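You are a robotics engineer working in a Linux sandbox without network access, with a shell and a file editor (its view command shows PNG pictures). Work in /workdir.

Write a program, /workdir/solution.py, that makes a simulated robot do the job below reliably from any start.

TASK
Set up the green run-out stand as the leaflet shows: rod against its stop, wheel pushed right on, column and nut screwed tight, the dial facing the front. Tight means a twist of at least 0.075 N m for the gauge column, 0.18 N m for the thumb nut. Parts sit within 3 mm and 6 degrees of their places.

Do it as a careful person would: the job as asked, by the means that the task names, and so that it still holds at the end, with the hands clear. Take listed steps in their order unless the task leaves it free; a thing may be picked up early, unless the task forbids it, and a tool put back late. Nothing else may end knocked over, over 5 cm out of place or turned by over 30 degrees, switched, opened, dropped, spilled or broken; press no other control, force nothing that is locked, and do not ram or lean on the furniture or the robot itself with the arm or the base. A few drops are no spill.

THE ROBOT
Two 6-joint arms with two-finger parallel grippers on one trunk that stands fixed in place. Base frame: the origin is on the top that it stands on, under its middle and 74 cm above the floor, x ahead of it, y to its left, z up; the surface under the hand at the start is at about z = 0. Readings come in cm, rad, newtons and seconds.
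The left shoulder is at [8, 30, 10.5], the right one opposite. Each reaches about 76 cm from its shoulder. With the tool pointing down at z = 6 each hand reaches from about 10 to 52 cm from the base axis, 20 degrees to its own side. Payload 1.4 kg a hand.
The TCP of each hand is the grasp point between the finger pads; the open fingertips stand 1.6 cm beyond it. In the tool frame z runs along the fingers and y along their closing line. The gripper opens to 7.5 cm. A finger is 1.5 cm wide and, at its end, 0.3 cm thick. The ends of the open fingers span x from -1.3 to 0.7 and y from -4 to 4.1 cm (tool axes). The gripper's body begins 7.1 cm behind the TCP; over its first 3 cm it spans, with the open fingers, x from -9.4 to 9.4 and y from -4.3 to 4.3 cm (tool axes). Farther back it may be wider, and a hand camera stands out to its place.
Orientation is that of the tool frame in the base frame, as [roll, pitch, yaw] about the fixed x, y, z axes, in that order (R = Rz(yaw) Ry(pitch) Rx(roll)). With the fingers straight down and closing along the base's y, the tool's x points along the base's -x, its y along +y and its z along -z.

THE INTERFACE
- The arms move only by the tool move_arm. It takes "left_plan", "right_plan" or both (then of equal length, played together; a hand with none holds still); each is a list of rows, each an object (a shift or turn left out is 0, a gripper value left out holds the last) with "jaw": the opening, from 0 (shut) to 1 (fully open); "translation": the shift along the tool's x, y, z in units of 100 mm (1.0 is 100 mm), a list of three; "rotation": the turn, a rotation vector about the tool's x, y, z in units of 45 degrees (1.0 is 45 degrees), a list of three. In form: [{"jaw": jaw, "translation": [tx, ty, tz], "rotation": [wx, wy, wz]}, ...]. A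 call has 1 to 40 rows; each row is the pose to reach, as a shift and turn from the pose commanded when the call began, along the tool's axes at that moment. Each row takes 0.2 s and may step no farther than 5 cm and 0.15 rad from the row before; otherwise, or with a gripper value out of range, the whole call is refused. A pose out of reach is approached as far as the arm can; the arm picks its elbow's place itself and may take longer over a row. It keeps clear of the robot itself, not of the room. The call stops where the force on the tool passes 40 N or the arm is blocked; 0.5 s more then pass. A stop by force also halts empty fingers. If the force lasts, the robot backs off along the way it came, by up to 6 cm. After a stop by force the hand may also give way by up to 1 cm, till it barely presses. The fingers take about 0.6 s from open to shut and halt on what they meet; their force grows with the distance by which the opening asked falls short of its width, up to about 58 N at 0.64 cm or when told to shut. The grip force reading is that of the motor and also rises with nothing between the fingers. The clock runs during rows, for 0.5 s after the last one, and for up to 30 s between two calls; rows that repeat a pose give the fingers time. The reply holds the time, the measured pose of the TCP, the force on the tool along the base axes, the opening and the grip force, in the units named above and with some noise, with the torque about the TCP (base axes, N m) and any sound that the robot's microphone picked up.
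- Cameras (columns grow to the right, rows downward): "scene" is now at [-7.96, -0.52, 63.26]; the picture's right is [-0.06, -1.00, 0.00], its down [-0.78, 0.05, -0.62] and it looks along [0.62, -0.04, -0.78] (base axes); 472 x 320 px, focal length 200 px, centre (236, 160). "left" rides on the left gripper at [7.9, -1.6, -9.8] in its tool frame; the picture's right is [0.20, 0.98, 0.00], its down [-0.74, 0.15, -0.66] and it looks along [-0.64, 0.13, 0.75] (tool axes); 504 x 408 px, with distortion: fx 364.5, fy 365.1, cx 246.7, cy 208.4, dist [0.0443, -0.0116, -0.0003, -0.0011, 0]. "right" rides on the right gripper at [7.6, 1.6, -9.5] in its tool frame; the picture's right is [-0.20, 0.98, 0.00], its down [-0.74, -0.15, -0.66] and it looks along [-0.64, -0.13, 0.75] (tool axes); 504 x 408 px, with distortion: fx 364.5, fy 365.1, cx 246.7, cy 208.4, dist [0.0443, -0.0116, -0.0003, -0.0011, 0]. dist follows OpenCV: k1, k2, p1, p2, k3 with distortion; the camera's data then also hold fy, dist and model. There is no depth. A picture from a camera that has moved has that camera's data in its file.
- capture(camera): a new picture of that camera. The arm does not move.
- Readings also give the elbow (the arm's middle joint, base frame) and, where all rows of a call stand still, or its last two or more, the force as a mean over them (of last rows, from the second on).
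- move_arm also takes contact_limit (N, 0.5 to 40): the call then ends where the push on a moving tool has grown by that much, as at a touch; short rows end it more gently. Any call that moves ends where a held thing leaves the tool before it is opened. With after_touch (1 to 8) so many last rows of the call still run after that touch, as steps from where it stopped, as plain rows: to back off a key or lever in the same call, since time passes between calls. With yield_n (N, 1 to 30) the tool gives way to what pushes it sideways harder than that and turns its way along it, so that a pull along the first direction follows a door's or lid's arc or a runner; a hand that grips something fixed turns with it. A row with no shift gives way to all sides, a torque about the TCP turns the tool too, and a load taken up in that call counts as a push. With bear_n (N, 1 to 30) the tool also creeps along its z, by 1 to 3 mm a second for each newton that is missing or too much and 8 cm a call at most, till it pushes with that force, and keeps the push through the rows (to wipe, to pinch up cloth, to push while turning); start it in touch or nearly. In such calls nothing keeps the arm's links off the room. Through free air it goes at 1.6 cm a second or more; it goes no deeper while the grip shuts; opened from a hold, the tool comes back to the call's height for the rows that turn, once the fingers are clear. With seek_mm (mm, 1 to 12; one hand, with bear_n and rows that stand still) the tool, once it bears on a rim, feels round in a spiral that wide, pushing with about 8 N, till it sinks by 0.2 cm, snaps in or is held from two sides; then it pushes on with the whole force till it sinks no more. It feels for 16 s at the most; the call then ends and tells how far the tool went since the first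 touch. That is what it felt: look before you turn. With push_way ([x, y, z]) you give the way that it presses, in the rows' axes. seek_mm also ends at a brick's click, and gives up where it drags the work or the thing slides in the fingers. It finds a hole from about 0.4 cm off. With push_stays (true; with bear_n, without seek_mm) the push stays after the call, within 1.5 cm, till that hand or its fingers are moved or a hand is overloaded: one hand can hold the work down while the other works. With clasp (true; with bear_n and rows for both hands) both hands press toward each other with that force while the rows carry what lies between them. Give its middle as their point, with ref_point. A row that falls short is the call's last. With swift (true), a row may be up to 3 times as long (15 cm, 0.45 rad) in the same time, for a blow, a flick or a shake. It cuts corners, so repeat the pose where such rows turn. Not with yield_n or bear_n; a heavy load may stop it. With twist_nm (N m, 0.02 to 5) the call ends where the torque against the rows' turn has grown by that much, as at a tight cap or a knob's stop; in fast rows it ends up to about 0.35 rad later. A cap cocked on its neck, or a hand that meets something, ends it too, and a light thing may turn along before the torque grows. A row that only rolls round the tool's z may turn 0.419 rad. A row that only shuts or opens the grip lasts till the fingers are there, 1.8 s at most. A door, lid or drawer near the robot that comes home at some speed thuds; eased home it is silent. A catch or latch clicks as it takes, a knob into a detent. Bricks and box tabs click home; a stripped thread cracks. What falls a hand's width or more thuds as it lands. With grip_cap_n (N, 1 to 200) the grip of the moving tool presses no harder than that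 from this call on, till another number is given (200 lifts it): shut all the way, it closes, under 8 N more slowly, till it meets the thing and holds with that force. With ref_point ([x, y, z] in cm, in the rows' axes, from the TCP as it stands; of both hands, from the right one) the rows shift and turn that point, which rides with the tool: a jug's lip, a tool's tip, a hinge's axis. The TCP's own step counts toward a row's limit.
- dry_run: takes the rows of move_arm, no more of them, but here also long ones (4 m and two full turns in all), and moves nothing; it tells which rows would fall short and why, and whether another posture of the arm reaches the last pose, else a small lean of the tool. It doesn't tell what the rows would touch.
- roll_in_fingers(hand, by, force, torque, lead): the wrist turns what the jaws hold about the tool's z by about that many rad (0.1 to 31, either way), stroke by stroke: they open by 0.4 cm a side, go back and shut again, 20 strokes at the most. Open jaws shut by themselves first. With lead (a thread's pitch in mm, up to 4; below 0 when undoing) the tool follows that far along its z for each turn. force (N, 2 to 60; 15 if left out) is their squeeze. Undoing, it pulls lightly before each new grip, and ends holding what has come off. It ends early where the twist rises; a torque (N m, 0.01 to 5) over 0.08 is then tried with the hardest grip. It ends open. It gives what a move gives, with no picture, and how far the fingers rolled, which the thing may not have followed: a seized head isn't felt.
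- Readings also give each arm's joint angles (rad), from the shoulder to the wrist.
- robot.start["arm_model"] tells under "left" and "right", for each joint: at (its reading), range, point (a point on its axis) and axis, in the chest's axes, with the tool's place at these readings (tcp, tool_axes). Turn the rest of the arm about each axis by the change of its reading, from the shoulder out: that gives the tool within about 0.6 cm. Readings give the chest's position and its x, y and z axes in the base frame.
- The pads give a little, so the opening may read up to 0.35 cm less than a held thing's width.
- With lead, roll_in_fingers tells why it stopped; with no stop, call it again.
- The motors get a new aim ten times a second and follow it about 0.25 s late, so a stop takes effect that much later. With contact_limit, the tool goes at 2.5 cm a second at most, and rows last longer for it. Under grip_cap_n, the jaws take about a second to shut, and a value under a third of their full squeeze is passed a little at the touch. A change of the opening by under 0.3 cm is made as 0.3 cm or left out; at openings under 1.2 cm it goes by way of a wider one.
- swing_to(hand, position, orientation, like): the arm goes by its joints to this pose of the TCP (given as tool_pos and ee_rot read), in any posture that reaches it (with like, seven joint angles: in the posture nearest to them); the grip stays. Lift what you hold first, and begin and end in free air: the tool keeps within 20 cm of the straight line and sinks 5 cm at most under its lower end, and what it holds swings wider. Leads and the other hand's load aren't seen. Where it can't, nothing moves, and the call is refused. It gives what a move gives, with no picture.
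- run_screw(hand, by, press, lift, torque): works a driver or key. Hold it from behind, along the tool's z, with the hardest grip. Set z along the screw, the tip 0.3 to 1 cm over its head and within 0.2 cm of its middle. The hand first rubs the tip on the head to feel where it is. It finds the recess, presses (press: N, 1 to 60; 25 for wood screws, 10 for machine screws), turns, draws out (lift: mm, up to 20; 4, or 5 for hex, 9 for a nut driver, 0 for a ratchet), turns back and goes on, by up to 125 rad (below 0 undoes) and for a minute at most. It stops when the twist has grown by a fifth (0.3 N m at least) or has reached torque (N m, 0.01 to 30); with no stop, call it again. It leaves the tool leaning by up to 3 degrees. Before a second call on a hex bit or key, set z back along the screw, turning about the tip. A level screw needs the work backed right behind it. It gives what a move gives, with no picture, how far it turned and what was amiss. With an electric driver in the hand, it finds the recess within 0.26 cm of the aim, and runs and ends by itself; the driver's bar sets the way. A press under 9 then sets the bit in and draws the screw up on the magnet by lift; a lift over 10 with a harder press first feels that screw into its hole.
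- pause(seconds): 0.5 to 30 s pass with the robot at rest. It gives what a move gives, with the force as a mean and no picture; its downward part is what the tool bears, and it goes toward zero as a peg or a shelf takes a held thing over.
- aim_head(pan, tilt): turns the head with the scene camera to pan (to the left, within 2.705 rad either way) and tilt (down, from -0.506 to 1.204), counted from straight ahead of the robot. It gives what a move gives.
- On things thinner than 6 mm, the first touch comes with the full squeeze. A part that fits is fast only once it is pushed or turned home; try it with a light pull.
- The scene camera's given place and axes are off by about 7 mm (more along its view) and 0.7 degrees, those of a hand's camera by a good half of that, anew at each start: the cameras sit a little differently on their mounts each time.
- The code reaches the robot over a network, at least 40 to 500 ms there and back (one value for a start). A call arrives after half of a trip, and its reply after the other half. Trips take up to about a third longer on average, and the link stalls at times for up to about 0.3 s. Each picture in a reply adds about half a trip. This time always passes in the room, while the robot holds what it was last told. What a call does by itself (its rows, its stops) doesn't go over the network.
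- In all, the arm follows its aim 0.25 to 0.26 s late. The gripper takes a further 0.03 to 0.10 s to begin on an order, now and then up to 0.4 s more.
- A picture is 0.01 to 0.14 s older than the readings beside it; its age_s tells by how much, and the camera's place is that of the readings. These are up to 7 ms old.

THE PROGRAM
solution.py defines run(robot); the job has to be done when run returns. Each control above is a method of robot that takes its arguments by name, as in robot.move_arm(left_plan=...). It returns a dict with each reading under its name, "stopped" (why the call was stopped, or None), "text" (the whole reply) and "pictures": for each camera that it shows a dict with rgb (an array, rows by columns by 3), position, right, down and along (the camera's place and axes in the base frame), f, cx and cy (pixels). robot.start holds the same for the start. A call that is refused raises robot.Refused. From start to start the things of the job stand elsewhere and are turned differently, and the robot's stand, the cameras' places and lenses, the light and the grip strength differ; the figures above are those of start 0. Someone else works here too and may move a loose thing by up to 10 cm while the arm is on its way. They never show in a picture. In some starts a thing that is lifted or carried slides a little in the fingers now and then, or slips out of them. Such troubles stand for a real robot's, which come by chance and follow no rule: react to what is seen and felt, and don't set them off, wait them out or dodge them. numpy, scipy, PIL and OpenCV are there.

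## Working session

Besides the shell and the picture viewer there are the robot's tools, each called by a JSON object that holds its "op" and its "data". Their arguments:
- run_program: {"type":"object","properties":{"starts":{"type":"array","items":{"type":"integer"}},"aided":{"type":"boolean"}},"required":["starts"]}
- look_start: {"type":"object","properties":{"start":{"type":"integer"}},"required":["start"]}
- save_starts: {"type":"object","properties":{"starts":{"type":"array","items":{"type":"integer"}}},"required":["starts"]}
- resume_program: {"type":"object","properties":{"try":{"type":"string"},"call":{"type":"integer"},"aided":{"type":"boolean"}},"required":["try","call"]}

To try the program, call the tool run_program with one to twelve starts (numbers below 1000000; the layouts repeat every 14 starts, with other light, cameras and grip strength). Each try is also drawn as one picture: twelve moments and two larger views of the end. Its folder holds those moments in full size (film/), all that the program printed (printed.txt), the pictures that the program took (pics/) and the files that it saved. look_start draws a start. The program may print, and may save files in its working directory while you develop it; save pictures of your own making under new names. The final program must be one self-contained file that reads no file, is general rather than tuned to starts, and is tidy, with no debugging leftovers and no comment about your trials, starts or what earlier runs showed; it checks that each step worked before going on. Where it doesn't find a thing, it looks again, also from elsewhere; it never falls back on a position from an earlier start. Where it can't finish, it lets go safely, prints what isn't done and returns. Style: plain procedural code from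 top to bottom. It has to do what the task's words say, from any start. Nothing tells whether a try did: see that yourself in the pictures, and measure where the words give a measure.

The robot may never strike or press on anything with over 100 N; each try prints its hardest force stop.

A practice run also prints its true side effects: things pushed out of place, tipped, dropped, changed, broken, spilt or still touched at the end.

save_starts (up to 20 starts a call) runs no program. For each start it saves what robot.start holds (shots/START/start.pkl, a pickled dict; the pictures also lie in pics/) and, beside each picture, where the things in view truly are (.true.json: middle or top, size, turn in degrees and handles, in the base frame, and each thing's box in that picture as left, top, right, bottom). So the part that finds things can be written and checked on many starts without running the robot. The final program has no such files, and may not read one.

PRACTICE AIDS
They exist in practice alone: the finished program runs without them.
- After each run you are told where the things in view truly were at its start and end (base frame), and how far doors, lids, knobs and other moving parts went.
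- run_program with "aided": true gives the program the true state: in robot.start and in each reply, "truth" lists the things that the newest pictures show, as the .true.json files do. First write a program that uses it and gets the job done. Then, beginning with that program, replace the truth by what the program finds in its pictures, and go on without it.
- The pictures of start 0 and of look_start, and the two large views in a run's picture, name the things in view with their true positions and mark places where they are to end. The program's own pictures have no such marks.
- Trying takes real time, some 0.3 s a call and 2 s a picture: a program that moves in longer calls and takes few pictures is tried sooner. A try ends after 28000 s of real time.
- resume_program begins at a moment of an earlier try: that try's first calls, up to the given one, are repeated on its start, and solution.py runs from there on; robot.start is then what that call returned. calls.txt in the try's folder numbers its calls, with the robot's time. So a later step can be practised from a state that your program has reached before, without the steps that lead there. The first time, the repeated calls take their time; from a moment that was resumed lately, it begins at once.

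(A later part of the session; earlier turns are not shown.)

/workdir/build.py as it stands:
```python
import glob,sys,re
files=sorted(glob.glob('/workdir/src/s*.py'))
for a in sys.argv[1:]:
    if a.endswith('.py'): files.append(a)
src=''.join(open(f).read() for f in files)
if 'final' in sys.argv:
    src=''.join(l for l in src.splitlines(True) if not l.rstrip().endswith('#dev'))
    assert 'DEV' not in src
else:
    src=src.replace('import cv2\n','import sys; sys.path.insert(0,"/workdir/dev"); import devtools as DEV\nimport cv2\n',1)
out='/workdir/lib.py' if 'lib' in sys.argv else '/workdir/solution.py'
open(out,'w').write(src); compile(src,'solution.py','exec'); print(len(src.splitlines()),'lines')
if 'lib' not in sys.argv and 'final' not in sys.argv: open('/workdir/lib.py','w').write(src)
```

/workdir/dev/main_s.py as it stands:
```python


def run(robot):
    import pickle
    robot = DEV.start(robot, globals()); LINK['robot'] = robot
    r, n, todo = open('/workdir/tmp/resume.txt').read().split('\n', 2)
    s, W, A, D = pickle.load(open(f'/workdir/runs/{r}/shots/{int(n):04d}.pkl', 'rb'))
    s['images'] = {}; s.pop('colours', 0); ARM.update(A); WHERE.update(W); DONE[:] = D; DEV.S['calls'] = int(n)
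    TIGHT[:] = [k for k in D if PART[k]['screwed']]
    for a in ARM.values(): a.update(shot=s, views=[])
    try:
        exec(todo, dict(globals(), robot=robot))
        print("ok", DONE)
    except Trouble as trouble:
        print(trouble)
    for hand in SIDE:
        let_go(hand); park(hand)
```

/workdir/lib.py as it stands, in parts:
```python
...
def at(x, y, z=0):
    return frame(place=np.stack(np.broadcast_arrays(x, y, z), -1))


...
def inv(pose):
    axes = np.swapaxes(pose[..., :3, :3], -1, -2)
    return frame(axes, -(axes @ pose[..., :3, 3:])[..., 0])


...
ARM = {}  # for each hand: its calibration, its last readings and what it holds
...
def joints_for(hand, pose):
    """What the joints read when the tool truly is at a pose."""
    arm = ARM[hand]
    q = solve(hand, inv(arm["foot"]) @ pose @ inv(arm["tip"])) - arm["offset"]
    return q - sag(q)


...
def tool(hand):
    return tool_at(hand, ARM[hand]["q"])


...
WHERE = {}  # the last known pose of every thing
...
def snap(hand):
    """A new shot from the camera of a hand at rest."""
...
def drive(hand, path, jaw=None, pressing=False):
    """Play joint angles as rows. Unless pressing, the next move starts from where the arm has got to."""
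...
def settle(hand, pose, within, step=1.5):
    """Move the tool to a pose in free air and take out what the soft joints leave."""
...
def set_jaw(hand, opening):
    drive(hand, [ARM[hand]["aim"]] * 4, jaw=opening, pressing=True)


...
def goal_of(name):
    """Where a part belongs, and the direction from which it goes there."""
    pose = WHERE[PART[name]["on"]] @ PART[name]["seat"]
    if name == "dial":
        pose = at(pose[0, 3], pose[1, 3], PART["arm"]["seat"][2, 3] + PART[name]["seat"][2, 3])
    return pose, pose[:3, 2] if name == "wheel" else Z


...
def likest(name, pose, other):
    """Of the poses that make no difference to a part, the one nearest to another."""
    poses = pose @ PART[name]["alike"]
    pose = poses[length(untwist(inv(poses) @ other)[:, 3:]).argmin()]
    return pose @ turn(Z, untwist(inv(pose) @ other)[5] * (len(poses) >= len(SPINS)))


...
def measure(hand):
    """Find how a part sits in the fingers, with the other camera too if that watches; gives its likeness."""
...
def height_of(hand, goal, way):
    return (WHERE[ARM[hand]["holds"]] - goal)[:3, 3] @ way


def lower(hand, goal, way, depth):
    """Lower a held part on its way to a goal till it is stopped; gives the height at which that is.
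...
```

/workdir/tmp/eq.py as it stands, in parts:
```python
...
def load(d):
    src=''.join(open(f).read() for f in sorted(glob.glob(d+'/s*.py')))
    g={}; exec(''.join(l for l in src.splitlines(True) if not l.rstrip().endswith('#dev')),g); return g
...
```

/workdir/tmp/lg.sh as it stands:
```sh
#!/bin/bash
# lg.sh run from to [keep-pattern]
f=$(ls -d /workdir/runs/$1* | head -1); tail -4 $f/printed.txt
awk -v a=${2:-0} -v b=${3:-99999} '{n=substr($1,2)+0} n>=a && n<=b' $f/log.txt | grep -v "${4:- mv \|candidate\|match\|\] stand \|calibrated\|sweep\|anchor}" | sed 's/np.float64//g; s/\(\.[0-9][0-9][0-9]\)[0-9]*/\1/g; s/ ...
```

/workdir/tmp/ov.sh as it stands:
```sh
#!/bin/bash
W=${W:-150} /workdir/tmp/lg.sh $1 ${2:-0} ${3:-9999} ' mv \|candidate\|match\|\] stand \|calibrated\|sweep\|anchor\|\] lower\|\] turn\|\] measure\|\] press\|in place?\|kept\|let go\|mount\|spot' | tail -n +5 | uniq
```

{"op": "run_program", "data": {"starts": [105,102,109], "aided": true}}

```text
start 105: the program ran to its end; ended at 998 s after 440 calls; force stops 0; side effects: none; picture: runs/052_start105/film.png
truly, at the start (base frame, cm): dowelled vee block middle [47.6, 9.9, 2.3], turned -155.0 degrees; dowelled vee block middle [14.5, 0.5, 2.3], turned 64.0 degrees; end stop middle [36.1, -34.3, 3.7], turned -80.0 degrees; test rod middle [32.2, 32.5, 3.2], turned -78.0 degrees; turning wheel middle [26.5, 27.1, 4.2], turned -78.0 degrees; height sleeve middle [29.5, -31.0, 2.5], turned -172.0 degrees; gauge arm middle [41.1, -20.3, 0.7], turned -81.0 degrees; dial gauge middle [37.3, -19.6, 2.4], turned 58.0 degrees; gauge column middle [14.2, -23.0, 0.9], turned -137.0 degrees; thumb nut middle [19.9, -7.2, 0.8], turned 99.0 degrees; gauge board middle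 [40.1, -33.7, 2.8], turned -80.0 degrees; cradle board middle [28.8, 31.7, 1.6], turned -78.0 degrees; leaflet middle [62.2, 1.4, 13.3], turned -90.0 degrees
truly, at the end (base frame, cm): dowelled vee block middle [30.0, -5.5, 4.5], turned -90.0 degrees; dowelled vee block middle [30.0, 8.5, 4.5], turned 90.0 degrees; end stop middle [30.0, 15.0, 4.9], turned 45.0 degrees; test rod middle [30.0, 2.2, 5.9], turned -90.0 degrees; turning wheel middle [30.1, -8.2, 5.8], turned -90.0 degrees; height sleeve middle [29.5, -31.0, 2.5], turned -172.0 degrees; gauge arm middle [41.1, -20.3, 0.7], turned -81.0 degrees; dial gauge middle [37.3, -19.6, 2.4], turned 58.0 degrees; gauge column middle [37.0, 1.5, 7.3], turned 128.0 degrees; thumb nut middle [19.9, -7.2, 0.8], turned 99.0 degrees; cradle board middle [28.8, 31.7, 1.6], turned -78.0 degrees; gauge board middle [40.0, -33.7, 2.8], turned -80.0 degrees
The stop has left its socket.
Trying again: the right arm finds no free way.
The stand is set up.

start 102: the program ran to its end; ended at 1670 s after 537 calls; force stops 0; side effects: none; picture: runs/052_start102/film.png
truly, at the start (base frame, cm): test rod middle [47.4, 11.9, 3.2], turned -101.0 degrees; leaflet middle [56.4, -28.6, 13.3], turned -88.0 degrees; cradle board middle [44.0, 12.5, 1.6], turned -101.0 degrees
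truly, at the end (base frame, cm): dowelled vee block middle [30.0, -30.5, 4.5], turned -90.0 degrees; dowelled vee block middle [30.0, -16.5, 4.5], turned 90.0 degrees; end stop middle [30.0, -10.2, 4.9], turned -106.0 degrees; test rod middle [33.5, -81.5, 0.6], turned -93.0 degrees; turning wheel middle [40.0, 9.2, 4.2], turned -101.0 degrees; height sleeve middle [35.5, -68.2, 2.5], turned 5.0 degrees; gauge arm middle [9.0, -47.1, 0.7], turned -8.0 degrees; dial gauge middle [22.7, -63.5, 1.0], turned -20.0 degrees; gauge column middle [27.7, -54.6, 5.1], turned -104.0 degrees; thumb nut middle [19.5, -36.2, 0.8], turned -104.0 degrees; leaflet middle [56.4, -28.6, 13.3], turned -88.0 degrees; cradle board middle [43.9, 12.5, 1.6], turned -101.0 degrees; gauge board middle [42.9, -58.7, 2.8], turned -109.0 degrees
The stop has left its socket.
Trying again: no hand can get at the rod.
Trying again: no hand can get at the rod.
Trying again: no hand can get at the rod.
Trying again: no hand can get at the rod.
Trying again: no hand can get at the rod.
Trying again: the rod could not be moved where it should go.
Trying again: no hand can get at the rod.
Trying again: no hand can get at the rod.
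Trying again: no hand can get at the rod.
Trying again: no hand can get at the rod.
Trying again: no hand can get at the rod.
Trying again: no hand can get at the rod.
Trying again: no hand can get at the rod.
Trying again: no hand can get at the rod.
Trying again: no hand can get at the rod.
Trying again: no hand can get at the rod.
Stopped, as the rod could not be moved where it should go. Not done: rod, wheel, column, sleeve, arm, nut, dial.

start 109: the program ran to its end; ended at 1038 s after 456 calls; force stops 0; side effects: none; picture: runs/052_start109/film.png
truly, at the start (base frame, cm): dowelled vee block middle [25.4, 37.2, 2.3], turned 97.0 degrees; dowelled vee block middle [17.7, 17.6, 2.3], turned 19.0 degrees; end stop middle [35.7, -23.9, 3.6], turned -139.0 degrees; test rod middle [41.5, 41.9, 3.2], turned -93.0 degrees; turning wheel middle [34.7, 38.2, 4.2], turned -93.0 degrees; height sleeve middle [31.1, -37.4, 2.5], turned -121.0 degrees; gauge arm middle [49.0, -28.7, 0.7], turned 3.0 degrees; dial gauge middle [45.0, -22.5, 2.1], turned -90.0 degrees; gauge column middle [17.0, -20.0, 1.0], turned -136.0 degrees; thumb nut middle [18.5, -6.6, 0.8], turned 111.0 degrees; gauge board middle [38.4, -25.5, 2.8], turned -90.0 degrees; cradle board middle [38.0, 42.0, 1.6], turned -93.0 degrees; leaflet middle [62.0, -1.7, 13.3], turned -90.0 degrees
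truly, at the end (base frame, cm): dowelled vee block middle [30.0, -0.5, 4.5], turned 90.0 degrees; dowelled vee block middle [30.0, 13.5, 4.5], turned -90.0 degrees; end stop middle [30.0, 20.0, 4.9], turned -34.0 degrees; test rod middle [30.0, 7.2, 5.9], turned -90.0 degrees; turning wheel middle [30.0, -3.2, 5.8], turned 90.0 degrees; height sleeve middle [31.1, -37.4, 2.5], turned -121.0 degrees; gauge arm middle [49.0, -28.7, 0.7], turned 3.0 degrees; dial gauge middle [45.0, -22.5, 2.1], turned -90.0 degrees; gauge column middle [37.0, 6.5, 7.3], turned -28.0 degrees; thumb nut middle [18.5, -6.6, 0.8], turned 111.0 degrees; cradle board middle [38.0, 42.1, 1.6], turned -93.0 degrees; gauge board middle [38.4, -25.5, 2.8], turned -90.0 degrees
The stand is set up.
```

```bash
cd /workdir; W=160 tmp/ov.sh 052_start102 195 420 | grep '^\[' | head -70; grep -n "in place? stop" runs/052_start*/log.txt | cut -c1-120
```

```text
[197 555s] inserted stop 0 -0.031
[205 576s] look stop 0.778 [ 0.042 13.366 2.294 0.001 0.003 -0.01 ] ((0.021), (0.008))
[210 594s] look rod 0.71 [19.605 47.258 3.396 1.57 -0.145 -0.142] ((0.128), (0.003))
[210 594s] plan rod False [] 2.811 right [17.376 35.723 3.657 -1.714 1.918 0.18 ] False
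[213 607s] stand-off rod 0.721 0.219 0.006 [19.448 47.166 3.293 1.566 -0.146 -0.146]
[219 618s] gripped rod 1.21 1.2
[225 633s] held rod [ 0.192 12.846 8.175 1.21 -1.232 1.213]
[236 653s] inserted rod 0 -0.052
[246 685s] look stop 0.283 [-0.211 13.339 2.213 0.015 -0.011 0.106] ((0.304), (0.019))
[246 685s] search stop 14 0 False
[250 696s] look stop 0.194 [-0.286 13.402 2.293 0.026 -0.019 -0.092] ((0.388), (0.032))
[254 705s] search stop 25 0 False
[258 714s] follow rod 0.393 [-5.937 3.802 2.441 -1.57 0.001 0. ]
[258 714s] look stop 0.211 [-0.227 13.481 2.165 0.005 -0.003 0.033] ((0.328), (0.006))
[293 824s] search stop 100 0.655 [-9.925 35.554 0.783 1.533 -0.329 -0.336]
[298 840s] look stop 0.701 [-10.04 35.723 0.888 1.543 -0.319 -0.321] ((0.188), (0.018))
[302 850s] look stop 0.699 [-10.014 35.703 0.926 1.551 -0.332 -0.331] ((0.015), (0.017))
[302 850s] plan stop False ['rod'] 4.89 left [-11.545 32.3 1.811 -2.343 -1.515 -0.628] False
[307 863s] look rod 0.092 [-0.438 10.759 5.821 1.207 -1.206 1.2 ] ((2.060), (0.024))
[307 863s] search rod 14 0.514 [-6.035 11.918 2.731 -0.007 2.215 -2.219]
[311 874s] look rod 0.429 [-6.017 11.471 2.631 -0.042 -2.2 2.203] ((0.711), (0.046))
[316 890s] search rod 25 0.495 [-5.67 13.061 0.099 -0.014 2.217 -2.214]
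[321 913s] look rod 0.415 [-5.634 13.689 0.027 -0.014 2.217 -2.213] ((0.635), (0.001))
[362 1064s] search rod 100 0.462 [-5.644 -7.496 0.623 0.041 2.206 2.206]
[362 1064s] plan rod True [] inf left [0. 0. 0. 0. 0. 0.] False
[362 1064s] trouble no hand can get at the rod
[366 1107s] look rod 0.407 [-4.668 13.423 -0.01 -0.032 -2.207 2.207] ((0.523), (0.041))
[366 1107s] search rod 14 0.46 [-5.029 -8.369 0.238 -1.57 0.003 -0.004]
[370 1118s] look rod 0.461 [-4.761 16.605 0.273 1.573 -0.037 -0.033] ((0.510), (3.102))
[375 1132s] search rod 25 0.416 [-5.849 -7.618 0.432 -1.571 0.046 -0.036]
[375 1132s] plan rod True [] inf left [0. 0. 0. 0. 0. 0.] False
[375 1132s] trouble no hand can get at the rod
[380 1158s] look rod 0.537 [-5.65 -7.595 0.029 -1.568 0.031 -0.032] ((0.450), (3.137))
[380 1158s] plan rod True [] inf left [0. 0. 0. 0. 0. 0.] False
[380 1158s] trouble no hand can get at the rod
[384 1169s] look rod 0.558 [-5.633 -7.369 0.034 -1.565 0.039 -0.042] ((0.275), (0.012))
[384 1169s] plan rod True [] inf left [0. 0. 0. 0. 0. 0.] False
[384 1169s] trouble no hand can get at the rod
[388 1180s] look rod 0.574 [-5.707 -7.516 0.036 -1.564 0.039 -0.042] ((0.163), (0.000))
[388 1180s] plan rod True [] inf left [0. 0. 0. 0. 0. 0.] False
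[388 1180s] trouble no hand can get at the rod
[388 1180s] trouble the rod could not be moved where it should go
[393 1198s] look stop 0.683 [-9.979 35.653 0.834 1.546 -0.33 -0.332] ((0.100), (0.004))
[393 1198s] plan stop False [] 3.697 right [-11.632 31.972 1.786 -1.364 2.108 0.496] False
[396 1210s] stand-off stop 0.685 0.347 0.007 [-10.048 35.309 0.833 1.545 -0.336 -0.336]
[401 1220s] gripped stop 1.44 1.58
[407 1237s] held stop [-0.121 13.519 5.094 0.007 -0.011 2.875]
[417 1254s] inserted stop 0 -0.002
runs/052_start102/log.txt:345:[171 498s cpu89] in place? stop 48.135 0.006
runs/052_start102/log.txt:401:[205 576s cpu94] in place? stop 0.051 0.003
runs/052_start102/log.txt:554:[298 840s cpu115] in place? stop 23.164 1.567
runs/052_start102/log.txt:560:[302 850s cpu116] in place? stop 23.163 1.576
runs/052_start102/log.txt:763:[393 1198s cpu207] in place? stop 23.116 1.571
runs/052_start102/log.txt:816:[425 1275s cpu210] in place? stop 0.049 0.001
runs/052_start105/log.txt:320:[169 421s cpu88] in place? stop 49.688 0.014
runs/052_start105/log.txt:371:[199 487s cpu94] in place? stop 0.06 0.012
runs/052_start105/log.txt:436:[236 574s cpu100] in place? stop 0.043 0.004
runs/052_start105/log.txt:514:[282 675s cpu109] in place? stop 0.244 0.037
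runs/052_start105/log.txt:520:[286 683s cpu111] in place? stop 0.167 0.079
runs/052_start109/log.txt:323:[167 434s cpu83] in place? stop 44.131 0.01
runs/052_start109/log.txt:379:[200 504s cpu89] in place? stop 0.022 0.008
runs/052_start109/log.txt:449:[241 590s cpu95] in place? stop 0.11 0.063
runs/052_start109/log.txt:523:[283 684s cpu103] in place? stop 0.14 0.077
```

```bash
cd /workdir && W=230 tmp/lg.sh 052_start102 219 243 'candidate\|match\|anchor\|measure' | grep '^\['
```

```text
[219 618s] mv r 4 [17.14 35.61 3.53] lag [-0.04 0.04 -0.02] [0.003 0.002 0.001] F [ 1.1 0.1 -0.1] T [ 0. -0.01 0.04] w 1.21 53.1 
[219 618s] gripped rod 1.21 1.2
[220 620s] mv r 5 [16.8 35.14 5.39] lag [0.38 0.5 0.57] [ 0.023 -0.019 0.001] F [-2.8 -2.7 -2.9] T [ 0. -0.04 0. ] w 1.21 53.2 
[221 622s] mv r 3 [17.12 35.55 5.68] lag [0.06 0.09 0.27] [ 0.004 -0.005 0.002] F [-1.8 -1.5 -2. ] T [ 0. 0.01 -0.02] w 1.21 53.3 
[222 628s] mv r 23 [0.18 1.03 8.52] lag [-0.18 -0.21 0.69] [-0.017 0.019 -0.001] F [-5.2 0.1 -4.7] T [ 0.07 -0.09 0.06] w 1.21 52.8 
[223 633s] mv l 19 [-10.71 10.54 15.33] lag [ 0.06 -0.3 0.22] [-0.012 -0. 0.003] F [ 0.5 2.6 -2. ] T [-0.04 0. -0.07] w 7.49 0.0 
[225 633s] held rod [ 0.192 12.846 8.175 1.21 -1.232 1.213]
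[226 636s] mv r 2 [0.04 0.3 9.1 ] lag [-0.05 -0.09 0.01] [-0.006 0.002 -0.003] F [-2.3 1.6 -4. ] T [ 0.04 -0.04 -0.06] w 1.21 53.1 
[227 638s] mv r 3 [0. 0.29 8.65] lag [-0.01 -0.08 -0.12] [-0. 0.001 0.001] F [ 3.9 -1.3 0.4] T [ 0.03 0.05 -0.02] w 1.21 52.4 
[227 638s] lower 2.23 2.349 [0.016 0.078 2.349] [ 0. -0.001 -0.001]
[228 640s] mv r 3 [0.08 0.21 8.37] lag [-0.1 -0.05 -0.21] [-0.001 0.004 0. ] F [-0.9 0.2 -0.2] T [0.01 0.01 0.03] w 1.21 52.9 
[228 640s] lower 1.856 2.073 [0.092 0.002 2.073] [ 0.001 -0.003 -0. ]
[229 641s] mv r 3 [-0.03 0.11 8.25] lag [-0.04 0.05 -0.12] [-0.001 0.002 0.003] F [-0.5 0. -2.4] T [ 0.03 -0.01 -0.04] w 1.21 52.4 
[229 641s] lower 1.826 1.955 [-0. -0.096 1.955] [ 0. 0.001 -0.002]
[230 643s] mv r 3 [0.01 0.18 8.16] lag [-0.06 0.04 -0.05] [-0.001 0.003 0.002] F [-1. 0. -2.6] T [ 0.02 -0.02 -0.02] w 1.21 52.7 
[230 643s] lower 1.796 1.864 [ 0.019 -0.028 1.864] [ 0. -0.001 -0.001]
[231 645s] mv r 3 [-0.01 0.18 7.91] lag [-0.05 0.05 -0.15] [-0.002 0.005 0.005] F [ 0.5 0.1 -0.8] T [ 0.01 -0.02 0.02] w 1.21 52.5 
[231 645s] lower 1.446 1.612 [ 0.031 -0.029 1.612] [ 0. -0.002 -0.003]
[232 646s] mv r 3 [-0.02 0.22 7.57] lag [-0.05 0.02 -0.16] [-0.002 0.005 0.005] F [-0.3 -0.7 0.3] T [0.02 0.02 0.02] w 1.21 52.5 
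[232 646s] lower 1.096 1.27 [0.024 0.009 1.27 ] [ 0. -0.002 -0.003]
[233 648s] mv r 3 [-0.02 0.24 7.21] lag [-0.05 -0.01 -0.15] [-0.002 0.006 0.004] F [ 1.5 -0.4 -1.1] T [0.03 0.01 0.05] w 1.21 52.7 
[233 648s] lower 0.746 0.91 [0.017 0.037 0.91 ] [ 0.001 -0.003 -0.002]
[234 649s] mv r 3 [0.05 0.2 6.95] lag [-0.11 0.04 -0.24] [-0.002 0.006 0.004] F [ 0.5 -0.8 -1.2] T [0. 0.03 0.02] w 1.21 52.8 
[234 649s] lower 0.396 0.652 [ 0.078 -0.01 0.652] [ 0.001 -0.003 -0.002]
[235 651s] mv r 3 [0.03 0.28 6.4 ] lag [-0.1 -0.05 -0.16] [-0.002 0.006 0.004] F [ 4.1 -3.2 -0.6] T [0.06 0.04 0.05] w 1.21 53.0 
[235 651s] lower -0.078 0.099 [0.065 0.075 0.099] [ 0. -0.004 -0.002]
[236 653s] mv r 3 [0.03 0.27 6.25] lag [-0.1 -0.04 -0.77] [-0.001 0.012 0.003] F [-3.5 -1.7 3.7] T [-0.15 -0.01 0.13] w 1.21 53.1 
[236 653s] lower -0.829 -0.052 [ 0.051 0.064 -0.052] [-0. -0.009 -0.001]
[236 653s] inserted rod 0 -0.052
[237 656s] mv r 12 [0. 0.46 6.34] lag [-0.04 0.33 0.12] [0.019 0.001 0.007] F [ 0.5 -0.4 -2.6] T [-0.13 -0.05 0.03] w 1.21 52.6 
[237 656s] press 1.5 0.296 [ 0.018 -0.296 0.104] [ 0.006 0.003 -0.001] [-0. 0.004 -0.004 0.006 -0.001 -0.001]
[238 660s] mv r 12 [-0.08 0.99 6.52] lag [0.04 0.59 0.09] [ 0.028 -0.004 0.008] F [ 0.4 -2.8 -0.8] T [0.11 0.03 0.03] w 1.21 52.9 
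[238 660s] press 3.25 -0.238 [-0.143 0.238 0.491] [0.023 0.007 0.005] [ 0.002 0.002 -0.003 0.004 0.003 0.001]
[239 662s] mv r 5 [-0.06 0.91 6.47] lag [-0.02 0.08 0.05] [0.002 0. 0.001] F [-1.4 0. -2.5] T [-0.01 -0.09 -0.03] w 1.21 52.5 
[240 664s] mv r 4 [-0.02 0.98 6.54] lag [-0.06 0.01 -0.02] [0.004 0.003 0.001] F [-0.6 -1.7 -1.1] T [-0.01 0.04 0. ] w 2.57 0.1 
[241 666s] mv r 8 [ 0.11 -1.29 10.51] lag [-0.14 -0.06 -0.15] [-0.005 0.008 0.001] F [-0.3 0.2 -0.8] T [-0.02 -0.03 -0.01] w 2.57 0.1 
[242 671s] mv l 19 [ 0.58 53.62 30.34] lag [-0.04 0. 0.25] [ 0.006 0.005 -0.001] F [ 0.3 -0.3 0.9] T [-0.01 -0.04 0.04] w 7.49 0.1 
[243 679s] mv r 34 [-4.1 15.09 12.65] lag [-0. 0.04 -0.37] [-0.012 0.005 -0.002] F [ 0.4 -0.2 0.1] T [0. 0.01 0.03] w 7.49 0.0 
```

```bash
cd /workdir && cat src/s8a_plan.py | sed -n 1,150p
```

```text
# ---------------------------------------------------------------- planning grips
# A grip is the pose of a part in the tool's frame.

SPINS = turn(Z, around(24))
CORNERS = [(0.59, 0, 1.6), (-0.45, 0, 1.6), (-9.4, 0, -5.2), (10.7, 0, -8.6)]  # of the fingers and the camera
# Where on the pads a part may be pinched (x, z), and what that costs.
BITES = [(0, 1.3, 1.1), (-0.05, 1.15, 0.7), (-0.1, 0.95, 0.4), (-0.2, 0.55, 0.15), (-0.3, -0.1, 0)]
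SPARE, STAND_OFF = 1.4, 4.5  # how much wider than a part the fingers open, and from how far they close in
LIFT = 2.3 * Z
PITCH = 0.125  # of both threads


def part(name, pinches, alike, seat, depth, on="stand", screwed=0.0):
    """How a part is handled.

    A pinch is a point, the axis along which the fingers close on it, the width there and a cost. The poses
    in alike make no difference. The part sinks by depth onto its seat, a pose in the frame of what it sits on.
    If it is screwed there, it needs that twist in N m.
    """
    grips, widths, costs = [], [], []
    for point, axis, width, cost in pinches:
        across = np.eye(3)[abs(axis).argmin()]
        centre = frame(np.array([np.cross(axis, across), axis, across]).T, point)
        for flip in (SAME, turn(Z, np.pi))[:1 if len(alike) >= len(SPINS) else 2]:
            for x, z, shallow in BITES:
                grips += list(at(x, 0, z) @ turn(Y, around(36)) @ flip @ inv(centre))
                widths += [width] * 36
                costs += [cost + shallow] * 36
    grips, widths, costs = np.array(grips), np.array(widths), np.array(costs)
    palm = np.r_[LINK_BALLS[6], LINK_BALLS[6] @ MIRROR]
    fingers = gaps(KIND[name]["form"], apply(inv(grips), finger_balls(widths)), FINGER_BALLS[:, 3]).min(1)
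    free = (fingers > -0.1) & (gaps(KIND[name]["form"], apply(inv(grips), palm[:, :3]), palm[:, 3]).min(1) > 0.5)
    return {"grips": grips[free], "widths": widths[free], "costs": costs[free], "alike": np.array(alike),
            "seat": seat, "depth": depth, "on": on, "screwed": screwed}


def either_end(height):
    return np.r_[SPINS, SPINS @ at(0, 0, height) @ FLIP]


VEE_PINCHES = [((0, 0, 2), Y, 2.6, 0), ((0, 0, 2.4), X, 5.6, 0.4)]
DIAL_PINCHES = ([((0, 0, 0), apply(turn(X, angle), Y), 5.25, abs(angle) / 2)
                 for angle in (-0.9, -0.68, -0.4, 0, 0.4, 0.68, 0.9)]
                + [((0, y, z), X, 2, 0.1) for y, z in ((0, 0.8), (1.2, 0), (-1.2, 0))]
                + [((0, 0, z), apply(turn(Z, angle), Y), 0.78, -z)
                   for z in (-4, -5) for angle in (-1.3, -1, -0.26, 0, 0.26, 1, 1.3, 1.57)])
PART = {
    "vee": part("vee", VEE_PINCHES, SPINS[::12], at(0, 7, PLATE), 0.92),
    "second vee": part("second vee", VEE_PINCHES, SPINS[::12], at(0, -7, PLATE), 0.92),
    "stop": part("stop", [((0, 0, 3.2), Y, 1.58, 0), ((0, 0, 4.2), Y, 1.58, 0.2),
                          ((0, 0, 0.7), Y, 0.98, 5), ((0, 0, 2.55), Z, 5.1, 5)], SPINS, at(0, 13.35, 2.3), 1.5),
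    "rod": part("rod", [((0, 0, z), Y, 1.2, abs(z - 11.3) / 2) for z in (11.3, 10, 12.6)],
                SPINS, at(0, 12.6, 5.85) @ UPRIGHT, 1.6),
    "wheel": part("wheel", [((0, 0, 0), Y, 4, 0), ((0, 0, 0), Z, 1.8, 5)], either_end(0), at(0, 0, 22.37), 2.5, "rod"),
    "column": part("column", [((0, 0, z), Y, 1.2, z / 20) for z in (3.2, 4.6, 5.6, 6.4, 7.2)]
                   + [((0, 0, 1.1), Y, 2.6, 0.2)], SPINS, at(7, 0, PLATE), 1.22, screwed=0.075),
    "sleeve": part("sleeve", [((0, 0, z), Y, 2.56, abs(z - 2.5) / 14) for z in (2.5, 3.9, 1.1)]
                   + [((0, 0, 2.5), Z, 5, 5)], either_end(5), at(7, 0, 4.4), 8.0),
    "arm": part("arm", [((x, 0, 0.7), Y, 2.2, abs(x + 1) / 4) for x in (-1, -3.2, 1.5)] + [((-1.5, 0, 0.7), Z, 1.4, 0)],
                [SAME, at(0, 0, 1.4) @ FLIP], at(7, 0, 9.4), 3.0),
    "nut": part("nut", [((0, 0, 1.05), Y, 2.8, 0), ((0, 0, 0.72), Y, 2.8, 1), ((0, 0, 0.78), Z, 1.57, 0.5)],
                SPINS, at(7, 0, 10.8), 1.6, screwed=0.18),
    "dial": part("dial", DIAL_PINCHES, [SAME], at(-7, 0, 4.6), 4.3, "arm"),
}  # in the order of the leaflet
DONE, TIGHT = [], []  # the parts that are in place, and those that have been screwed tight


def goal_of(name):
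    """Where a part belongs, and the direction from which it goes there."""
    pose = WHERE[PART[name]["on"]] @ PART[name]["seat"]
    if name == "dial":
        pose = at(pose[0, 3], pose[1, 3], PART["arm"]["seat"][2, 3] + PART[name]["seat"][2, 3])
    return pose, pose[:3, 2] if name == "wheel" else Z


def options(hand, name, poses, lift, costs, grips=None, without=(), most=500):
    """Add to the costs of grips that of holding a part at the best of some poses; gives the tool's poses too.

    The hand has to come and go along its fingers, and to move with the part by lift.
    A single grip, being already made, may use up some of the margins.
    """
    grips, widths = grips or (PART[name]["grips"], PART[name]["widths"])
    slack = 0.2 * (len(grips) == 1)
    openings = np.minimum(widths + SPARE, OPEN)
    costs = np.reshape(costs, (len(grips), -1)) + np.zeros(len(poses))
    grip, pose = np.nonzero(np.isfinite(costs))
    tools = poses[pose] @ inv(grips)[grip]
    lowest = apply(tools, CORNERS)[..., 2] - abs(tools[:, 2, 1:2]) * (openings[grip, None] / 2 + (0.3, 0.3, 2.4, 0))
    keep = (lowest.min(1) + slack > 0.05) & (tools[:, 2, 2] < 0.3 + slack)
    grip, pose, tools = grip[keep], pose[keep], tools[keep]
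    free, postures = np.ones(len(grip)), np.zeros((len(grip), 0, 6))
    for up, back in ((0, 0), (1, 0), (0, 1), (0.5, 0), (0, 0.5)):
        q = joints_for(hand, at(*up * lift) @ tools @ at(0, 0, -back * STAND_OFF))
        free = np.minimum(free, leeway(hand, q) + slack / 5)
        postures = np.concatenate([postures, q[:, None]], 1)
        grip, pose, tools, postures, free = (each[free > 0.04] for each in (grip, pose, tools, postures, free))
    stretch = length(tools[:, :2, 3] - ARM[hand]["base"][:2, 3]) / 58
    cost = costs[grip, pose] + 0.1 / free + 1.2 * (1 + tools[:, 2, 2]) + stretch ** 4
    for failed in ARM[hand]["failed"]:
        parallel = (tools[:, :3, :3] * failed[:3, :3]).sum((1, 2)) > 2.85
        cost += 1.5 * (length(tools[:, :3, 3] - failed[:3, 3]) < 12) * parallel
    best = np.argsort(cost + RANDOM.uniform(0, 3, len(cost)))[:most]
    room, bodies = np.full(len(best), 3.0), furniture((name, *without))
    for stage, jaws in ((0, openings), (0, widths), (1, widths), (2, openings), (3, widths), (4, openings)):
        if len(best):
            left = clearance(hand, postures[best, stage], jaws[grip[best]], bodies, shun="foot")
            room = np.minimum(room, left + slack)
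            best, room = best[room > 0.08], room[room > 0.08]
    cost[best] += 0.3 / (room + 0.1)
    best = best[np.argsort(-cost[best])]
    totals, chosen = np.full(len(grips), np.inf), np.tile(SAME, (len(grips), 1, 1))
    totals[grip[best]], chosen[grip[best]] = cost[best], tools[best]
    return totals, chosen


def spins(hand, name, tools, widths, without):
    """How far the tool can turn round a part's seat from each of some poses, clockwise and back."""
    goal = goal_of(name)[0]
    turned = goal @ SPINS @ inv(goal) @ tools[:, None]
    free = leeway(hand, joints_for(hand, turned)) > 0.04
    if free.any():
        fingers = apply(turned[free], finger_balls(widths + 1)[np.nonzero(free)[0]])
        free[free] = gaps(furniture((name, *without)), fingers, FINGER_BALLS[:, 3], 0.5).min(1) > 0.05
    return np.array([-np.cumprod(free[:, :0:-1], 1).sum(1), np.cumprod(free[:, 1:], 1).sum(1)]) * 2 * np.pi / len(SPINS)


def seat_options(hand, name, costs, grips=None, without=()):
    """The options for putting a part in its place. The dial may go in turned, and screws want room to turn."""
    goal, way = goal_of(name)
    lift = way * (PART[name]["depth"] + 1.5)
    if name == "dial":
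        turned = abs(untwist(SPINS)[:, 5])
        costs = costs[:, None] + 0.6 * (turned + (turned > 0))
        return options(hand, name, goal @ SPINS, lift, costs, grips, without, 1200)
    totals, tools = options(hand, name, goal @ PART[name]["alike"], lift, costs, grips, without)
    if PART[name]["screwed"]:
        some, widths = np.isfinite(totals), grips[1] if grips else PART[name]["widths"]
        least, most = spins(hand, name, tools[some], widths[some], without)
        slant = 1 + tools[some, 2, 2]
        totals[some] += 12 * slant + 30 * slant ** 2 + 4 / (most - least + 0.25) - 2
    return totals, tools


def swivel_costs(hand, costs, tools):
    """Add to the costs of grips on the dial in its hole for what they would leave it off the front."""
    some, wanted = np.isfinite(costs), to_front()[:, None]
    left = abs(wanted - np.clip(wanted, *spins(hand, "dial", tools[some], PART["dial"]["widths"][some], ()))).min(0)
    costs[some] += 3 * left
```

```bash
cd /workdir && sed -n '/^def call/,$p' src/s5_motion.py | head -330 | grep -n "^def " ; python - <<'EOF'
import re
s=open('/workdir/src/s5_motion.py').read()
for n in ('note','drive','settle','glide','set_jaw','strain','snap'):
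    m=re.search(r'^def %s\(.*?(?=^def |\Z)'%n,s,re.S|re.M)
    if m: print(m.group(0).rstrip()+'\n')
EOF
grep -n "^def " src/s5_motion.py | cut -c1-100; sed -n 150,300p src/s8a_plan.py
```

```text
def drive(hand, path, jaw=None, pressing=False):
    """Play joint angles as rows. Unless pressing, the next move starts from where the arm has got to."""
    arm = ARM[hand]
    path = joint_path(hand, [arm["aim"], *path], 4.2)
    for first in range(0, len(path), 40):
        piece = path[first:first + 40]
        steps = untwist(inv(chain(hand, arm["aim"])[-1]) @ chain(hand, piece)[-1])
        rows = [{"translation": (step[:3] / 10).tolist(), "rotation": (step[3:] / (np.pi / 4)).tolist()}
                for step in steps]
        if jaw is not None:
            rows = [dict(row, jaw=float(np.clip(jaw / OPEN, 0, 1))) for row in rows]
        try:
            reply = LINK["robot"].move_arm(**{hand + "_plan": rows})
        except LINK["robot"].Refused as refusal:
            raise Trouble(f"the {hand} arm refused a move: {refusal}") from refusal
        take_in(reply)
        DEV.moved(hand, piece, reply)  #dev
        arm["aim"], name = piece[-1], arm["holds"]
        if name and arm["opening"] < 0.2:
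            arm.update(holds=None, aim=arm["q"])
            WHERE[name] = at(*tool(hand)[:2, 3]) @ KIND[name]["rests"][0]
            raise Trouble(f"the {name} has slipped out of the fingers")
        if reply["stopped"] or "out of reach" in reply["text"]:
            arm["aim"] = arm["q"]
            return reply
    if not pressing:
        arm["aim"] = arm["q"]
    return reply

def settle(hand, pose, within, step=1.5):
    """Move the tool to a pose in free air and take out what the soft joints leave."""
    for _ in range(4):
        stopped = glide(hand, pose, step)["stopped"]
        miss = untwist(inv(pose) @ tool(hand))
        miss = max(length(miss[:3]), 6 * length(miss[3:]))
        if stopped or miss < within:
            break
    if miss > within + 0.5:
        raise Trouble(f"the {hand} hand is held back")

def glide(hand, pose, step):
    """Move the tool in a straight line."""
    start = tool_at(hand, ARM[hand]["aim"])
    way = untwist(inv(start) @ pose)
    path = list(joints_for(hand, between(start, pose, int(max(length(way[:3]) / step, length(way[3:]) / 0.1)) + 1)))
    return drive(hand, path + path[-1:])

def set_jaw(hand, opening):
    drive(hand, [ARM[hand]["aim"]] * 4, jaw=opening, pressing=True)

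def strain(hand, q, point, force):
    """How far beyond q the soft joints have to aim for the tool to push at a point with a force."""
    local = apply(inv(tool_at(hand, q)), point)
    return (apply(tool_at(hand, q + 1e-4 * np.eye(6)), local) - point) @ force * 100 / STIFFNESS

def snap(hand):
    """A new shot from the camera of a hand at rest."""
    picture = LINK["robot"].capture(camera=hand)["pictures"][hand]
    shot = {key: picture[key] for key in ("rgb", "f", "cx", "cy")}
    shot.update(fy=picture.get("fy", picture["f"]), dist=picture.get("dist", np.zeros(5)), hand=hand, images={},
                arms={name: (arm["q"], arm["opening"]) for name, arm in ARM.items()},
                camera=tool(hand) @ ARM[hand]["mount"])
    ARM[hand]["shot"] = shot
    DEV.shot(shot)  #dev
    return shot

7:def read_pose(reply, hand):
11:def read_camera(picture):
16:def take_in(reply):
25:def snap(hand):
37:def drive(hand, path, jaw=None, pressing=False):
67:def glide(hand, pose, step):
75:def settle(hand, pose, within, step=1.5):
87:def strain(hand, q, point, force):
93:def set_jaw(hand, opening):
97:def body_balls(hand, q, opening, load):
105:def spacing(points, sizes, centres, radii):
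111:def guard(hand, q, opening):
122:def clearance(hand, q, opening, bodies, load=np.zeros((0, 3)), shun="booked"):
142:def load_of(hand):
147:def joint_path(hand, stops, step):
158:def route(hand, goal):
197:def travel(hand, goal, jaw=None):
211:def park(hand):
220:def viewpoints(hand, targets, near, far, steep, lowest, opening=NARROW, askew=0.0, most=60):
242:def pretend(hand, q, shot, opening=None):
    costs[some] += 3 * left
    return costs


def to_front():
    """The turns that would make the dial face the front, the shortest first."""
    return untwist(inv(WHERE["dial"]) @ goal_of("dial")[0])[5] + 2 * np.pi * np.array([0, -1, 1])


# The rests in which a part may be left.
STEADY = {"vee": (0, 1), "second vee": (0, 1), "stop": (0, 2), "rod": (0,), "wheel": (0, 1), "column": (0, 0, 1),
          "sleeve": (0,), "arm": (0, 1), "nut": (0, 0, 2), "dial": (0, 0, 1, 1, 2, 3)}


def roomiest(name, poses, count, without=()):
    """Some of a part's poses that are well away from all else."""
    room = gaps(furniture((name, *without)), marks(name, poses), 0, 4.5).min(1)
    return poses[np.argsort(-room, kind="stable")[:min(count, (room > 3).sum())]]


def free_places(name, count):
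    """Poses in which a part can be put down for a while, mostly between the arms. The column may stand on the stand."""
    middle = (ARM["left"]["base"] + ARM["right"]["base"])[:2, 3] / 2
    spots = np.r_[RANDOM.uniform((8, -18), (26, 18), (4 * count, 2)),
                  RANDOM.uniform((8, -45), (40, 45), (6 * count, 2))]
    rests = np.array(KIND[name]["rests"])[RANDOM.choice(STEADY[name], len(spots))]
    poses = at(*(middle + RANDOM.permutation(spots)).T) @ turn(Z, RANDOM.uniform(0, 2 * np.pi, len(spots))) @ rests
    ledges = at(*grid([6.5, 9], [-13, -10.5, 10.5, 13], [PLATE]).T)
    return [*roomiest(name, poses, count), *roomiest(name, ledges, 8 * (name == "column"), ("stand",))]


def nearer_places(name, count):
    """Poses in which a part that lies level would lie as it does, but in easier reach."""
    points = marks(name)
    if max((WHERE[name] @ inv(rest))[2, 2] for rest in KIND[name]["rests"]) < np.cos(0.07):
        return []
    base = min((arm["base"][:2, 3] for arm in ARM.values()), key=lambda base: length(base - points[0, :2]))
    shares = RANDOM.uniform(0.2, 0.8, (10 * count, 1))
    shifts = shares * (base + RANDOM.uniform((20, -20), (30, 20), (10 * count, 2)) - points[0, :2])
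    return list(roomiest(name, at(*shifts.T, -apply(WHERE[name], KIND[name]["hull"])[:, 2].min()) @ WHERE[name], count))


def place_options(hand, name, place, costs, grips=None, without=(), tilted=True, most=500):
    """The options for leaving a part in a place. It may be let go tilted, by less than it falls back from."""
    points, poses = apply(place, KIND[name]["hull"]), [place]
    middle, sole = points.mean(0), points[points[:, 2] < points[:, 2].min() + 0.1]
    for way in np.r_[place[:3, :3].T, -place[:3, :3].T]:
        edge = sole[(sole @ way).argmax()]
        angle = 0.7 * np.arctan2((edge - middle) @ way, middle[2] - edge[2])
        if tilted and abs(way[2]) < 0.05 and angle > 0.15:
            poses.append(at(*edge) @ turn(np.cross(Z, way), angle) @ at(*-edge) @ place)
    poses = (np.array(poses)[:, None] @ PART[name]["alike"]).reshape(-1, 4, 4)
    extra = 3 * (np.arange(len(poses)) >= len(PART[name]["alike"]))
    return options(hand, name, poses, 2 * Z, costs[:, None] + extra, grips, without, most)


def rested(name, pose, play=0.0):
    """A pose set level in the rest that it is near; if it is about on the table, within play of that."""
    middle = KIND[name]["middle"]
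    for rest in KIND[name]["rests"]:
        offset = pose @ inv(rest)
        level = turn(Z, np.arctan2(offset[1, 0], offset[0, 0])) @ rest
        shift = apply(pose, middle) - apply(level, middle)
        if offset[2, 2] > np.cos(0.07):
            return at(*shift[:2], np.clip(shift[2], -play, play) if shift[2] < 0.45 else shift[2]) @ level
    return pose


def likest(name, pose, other):
    """Of the poses that make no difference to a part, the one nearest to another."""
    poses = pose @ PART[name]["alike"]
    pose = poses[length(untwist(inv(poses) @ other)[:, 3:]).argmin()]
    return pose @ turn(Z, untwist(inv(pose) @ other)[5] * (len(poses) >= len(SPINS)))


def spun(name, pose, other):
    """The same, but the dial may be turned in its hole too."""
    return pose @ turn(Z, untwist(inv(pose) @ other)[5]) if name == "dial" else likest(name, pose, other)


def misfit(name, pose, other):
    """By how many cm and rad two poses of a part differ."""
    pose = likest(name, pose, other)
    middle = KIND[name]["hull"].mean(0)
    return length(apply(pose, middle) - apply(other, middle)), length(untwist(inv(pose) @ other)[3:])


def engaged(name, astray=0.45, above=-0.4):
    """Whether a part is on its pin or thread, in its hole or in its vees, however far; or just so near to that."""
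    support = PART[name]["on"]
    if name not in WHERE or support not in ["stand"] + DONE and not engaged(support):
        return False
    goal, way = goal_of(name)
    pose = spun(name, WHERE[name], goal)
    offset = (pose - goal)[:3, 3] * (1, 0.1 if name == "rod" else 1, 1)
    height = offset @ way
    return (length(offset - height * way) < astray and -0.15 - astray < height < PART[name]["depth"] + above
            and length(untwist(inv(goal) @ pose)[3:]) < 0.27 * astray)


def pick_options(hand, name, without=(), askew=False):
    """The options for taking a part; if askew, also those in which the closing fingers have to turn it square."""
    grips, widths, costs = (PART[name][key] for key in ("grips", "widths", "costs"))
    poses = rested(name, WHERE[name]) @ PART[name]["alike"]
    totals, tools = options(hand, name, poses, LIFT * (not engaged(name)), costs, without=without, most=1200)
    fingers = finger_balls(np.minimum(widths + SPARE, OPEN))
    for lean, spin in grid([0, -0.2, 0.2], [0, -0.35, 0.35])[1:9 * askew]:
        skewed = at(0, 0, 0.8) @ turn(X, lean) @ turn(Z, spin) @ at(0, 0, -0.8) @ grips
        free = gaps(KIND[name]["form"], apply(inv(skewed), fingers), FINGER_BALLS[:, 3]).min(1) > 0.12
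        more, others = options(hand, name, poses, LIFT, np.where(free, costs + 2 + 2 * np.hypot(lean, spin), np.inf),
                               (skewed, widths), without)
        squared = marks(name, others @ grips)
        room = np.minimum(gaps(furniture((name, *without)), squared, 0), squared[..., 2]).min(1)
        better = (more < totals) & (room > -0.4)
        totals[better], tools[better] = more[better], others[better]
    return totals, tools


def cheapest(hand, costs, tools, place=None, extra=0):
    best = costs.argmin()
    return {"cost": costs[best] + extra, "hand": hand, "grip": best, "tool": tools[best], "place": place}


def remoteness(name, place):
    """A guess at what it costs to seat a part from a place where it needs more than one grip for that."""
    tilt = np.arccos(np.clip((place @ PART[name]["alike"])[:, 2, :3] @ goal_of(name)[0][2, :3], -1, 1)).min()
    middle = (ARM["left"]["base"] + ARM["right"]["base"]) @ at(18, 0) / 2
    return 12 + 5 * tilt + length((place - middle)[:2, 3]) / 10


def plan(name, aside=False, without=()):
    """The cheapest way to move a part on: its cost, the hand, the grip, the tool's pose and a place on the table.

    Without a place the part goes straight to its seat; else it is put down there to be gripped anew.
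    """
    costs, alike = PART[name]["costs"], PART[name]["alike"]
    picks = {hand: pick_options(hand, name, without) for hand in SIDE}
    if min(totals.min() for totals, _ in picks.values()) > 4.5 and not engaged(name):
        picks = {hand: pick_options(hand, name, without, True) for hand in SIDE}
    if name == "dial" and engaged(name):
        plans = [cheapest(hand, swivel_costs(hand, *picks[hand]), picks[hand][1]) for hand in SIDE]
        return min(plans, key=lambda each: each["cost"])
    plans = [cheapest(hand, seat_options(hand, name, totals, without=without)[0], tools, extra=np.inf if aside else 0)
             for hand, (totals, tools) in picks.items()]
    for tilted, enough in ((False, 5.5), (True, 16)):
        if min(each["cost"] for each in plans) < enough or engaged(name):
            break
        seats = {hand: seat_options(hand, name, costs, without=without)[0] for hand in SIDE}
        for place in free_places(name, 24) + nearer_places(name, 8):
            after = min(options(hand, name, place @ alike, LIFT, seats[hand], None, without, 40)[0].min()
                        for hand in SIDE)
```

```bash
cd /workdir && python - <<'EOF'
import pickle
for n in (205,224,225,244,246):
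    try:
        d=pickle.load(open(f'runs/052_start102/shots/{n:04d}.pkl','rb'))
    except Exception as e: print(n,e); continue
    print(n,d[0]['hand'],[ {k:v for k,v in t.items() if k not in('box',)} for t in d[0]['truth'] if t['name'] in('end stop','test rod')])
EOF
```

```text
205 right [{'name': 'end stop', 'centre': [30.0, -10.2, 4.9], 'size': [1.6, 1.6, 5.1], 'yaw': -70.0, 'tilt': 0, 'foot_top_z': [2.3, 7.4]}]
224 right [{'name': 'test rod', 'centre': [30.2, -22.7, 8.0], 'size': [24.0, 1.2, 1.3], 'yaw': -90.0, 'tilt': 14, 'foot_top_z': [7.1, 9.0]}]
225 left [{'name': 'end stop', 'centre': [30.0, -10.2, 4.9], 'size': [1.6, 1.6, 5.1], 'yaw': -70.0, 'tilt': 0, 'foot_top_z': [2.3, 7.4]}, {'name': 'test rod', 'centre': [30.2, -22.7, 8.0], 'size': [24.0, 1.2, 1.3], 'yaw': -90.0, 'tilt': 14, 'foot_top_z': [7.1, 9.0]}]
244 right [{'name': 'end stop', 'centre': [19.0, 9.8, 0.8], 'size': [1.6, 1.6, 5.1], 'yaw': 156.0, 'tilt': 90, 'foot_top_z': [0.0, 1.6]}, {'name': 'test rod', 'centre': [33.5, -81.5, 0.6], 'size': [24.0, 1.2, 1.3], 'yaw': -93.0, 'tilt': 79, 'foot_top_z': [-0.1, 1.4]}]
246 right [{'name': 'end stop', 'centre': [19.0, 9.8, 0.8], 'size': [1.6, 1.6, 5.1], 'yaw': 156.0, 'tilt': 90, 'foot_top_z': [0.0, 1.6]}, {'name': 'test rod', 'centre': [33.5, -81.5, 0.6], 'size': [24.0, 1.2, 1.3], 'yaw': -93.0, 'tilt': 79, 'foot_top_z': [-0.1, 1.4]}]
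```

```bash
cd /workdir && cat > tmp/exp1.py <<'EOF'
def tr():
    T = DEV.S['truth']
    return [(T[k]['centre'], T[k]['yaw'], T[k].get('tilt')) for k in ('rod', 'stop')]
hand = 'right'; arm = ARM[hand]
measure(hand)
seat = likest('rod', goal_of('rod')[0], WHERE['rod']); goal = at(0, -0.55) @ seat
settle(hand, at(0, 0, 2.8) @ goal @ inv(arm['grip']), 0.15)
lower(hand, goal, Z, 1.6)
snap('left'); DEV.say('X laid', WHERE['rod'][:3, 3] - seat[:3, 3], tr())
bias = np.zeros(6)
for k in range(22):
    asked = 0.55 - 0.07 * k
    q = joints_for(hand, at(0, -asked) @ seat @ inv(arm['grip']))
    drive(hand, list(np.linspace(arm['aim'], q + bias, 4)[1:]), pressing=True)
    h = height_of(hand, seat, -Y)
    bias += 0.5 * (joints_for(hand, at(0, -h) @ seat @ inv(arm['grip'])) - arm['q'])
    snap('left'); DEV.say('X step', asked, WHERE['rod'][:3, 3] - seat[:3, 3], arm['force'], tr())
pose = tool(hand)
drive(hand, list(np.linspace(arm["aim"], arm["q"], 6)[1:]), pressing=True)
snap('left'); DEV.say('X eased', WHERE['rod'][:3, 3] - seat[:3, 3], arm['force'], tr())
arm['holds'] = None
set_jaw(hand, 2.6)
snap('left'); DEV.say('X opened', tr())
EOF
cat > tmp/mkexp.sh <<'EOF'
#!/bin/bash
# mkexp.sh RUN CALL file
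printf '%s\n%s\nLINK["time"]=0; G=dict(globals()); exec(open("/workdir/%s").read(), G)' $1 $2 $3 > /workdir/tmp/resume.txt
cd /workdir; python build.py dev/main_s.py
EOF
chmod +x tmp/mkexp.sh; tmp/mkexp.sh 052_start102 225 tmp/exp1.py; sed -n 222,227p runs/052_start102/calls.txt
```

```text
2208 lines
222 627.5 s move_arm
223 633.2 s move_arm
224 633.7 s capture
225 634.5 s capture
226 636.4 s move_arm
227 638.1 s move_arm
```

{"op": "resume_program", "data": {"try": "052_start102", "call": 225, "aided": true}}

```text
start 102: the program ran to its end; ended at 727 s after 66 calls; force stops 0; side effects: none; picture: runs/053_start102/film.png
truly, at the start (base frame, cm): test rod middle [47.4, 11.9, 3.2], turned -101.0 degrees; leaflet middle [56.4, -28.6, 13.3], turned -88.0 degrees; cradle board middle [44.0, 12.5, 1.6], turned -101.0 degrees
truly, at the end (base frame, cm): dowelled vee block middle [30.0, -30.5, 4.5], turned -90.0 degrees; dowelled vee block middle [30.0, -16.5, 4.5], turned 90.0 degrees; end stop middle [30.0, -10.1, 4.9], turned -71.0 degrees; test rod middle [30.0, -22.9, 5.9], turned -90.0 degrees; height sleeve middle [35.5, -68.2, 2.5], turned 5.0 degrees; dial gauge middle [22.7, -63.5, 1.0], turned -20.0 degrees; gauge column middle [27.7, -54.6, 5.1], turned -104.0 degrees; leaflet middle [56.4, -28.6, 13.3], turned -88.0 degrees; gauge board middle [42.9, -58.7, 2.8], turned -109.0 degrees
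ok ['vee', 'second vee', 'stop']
```

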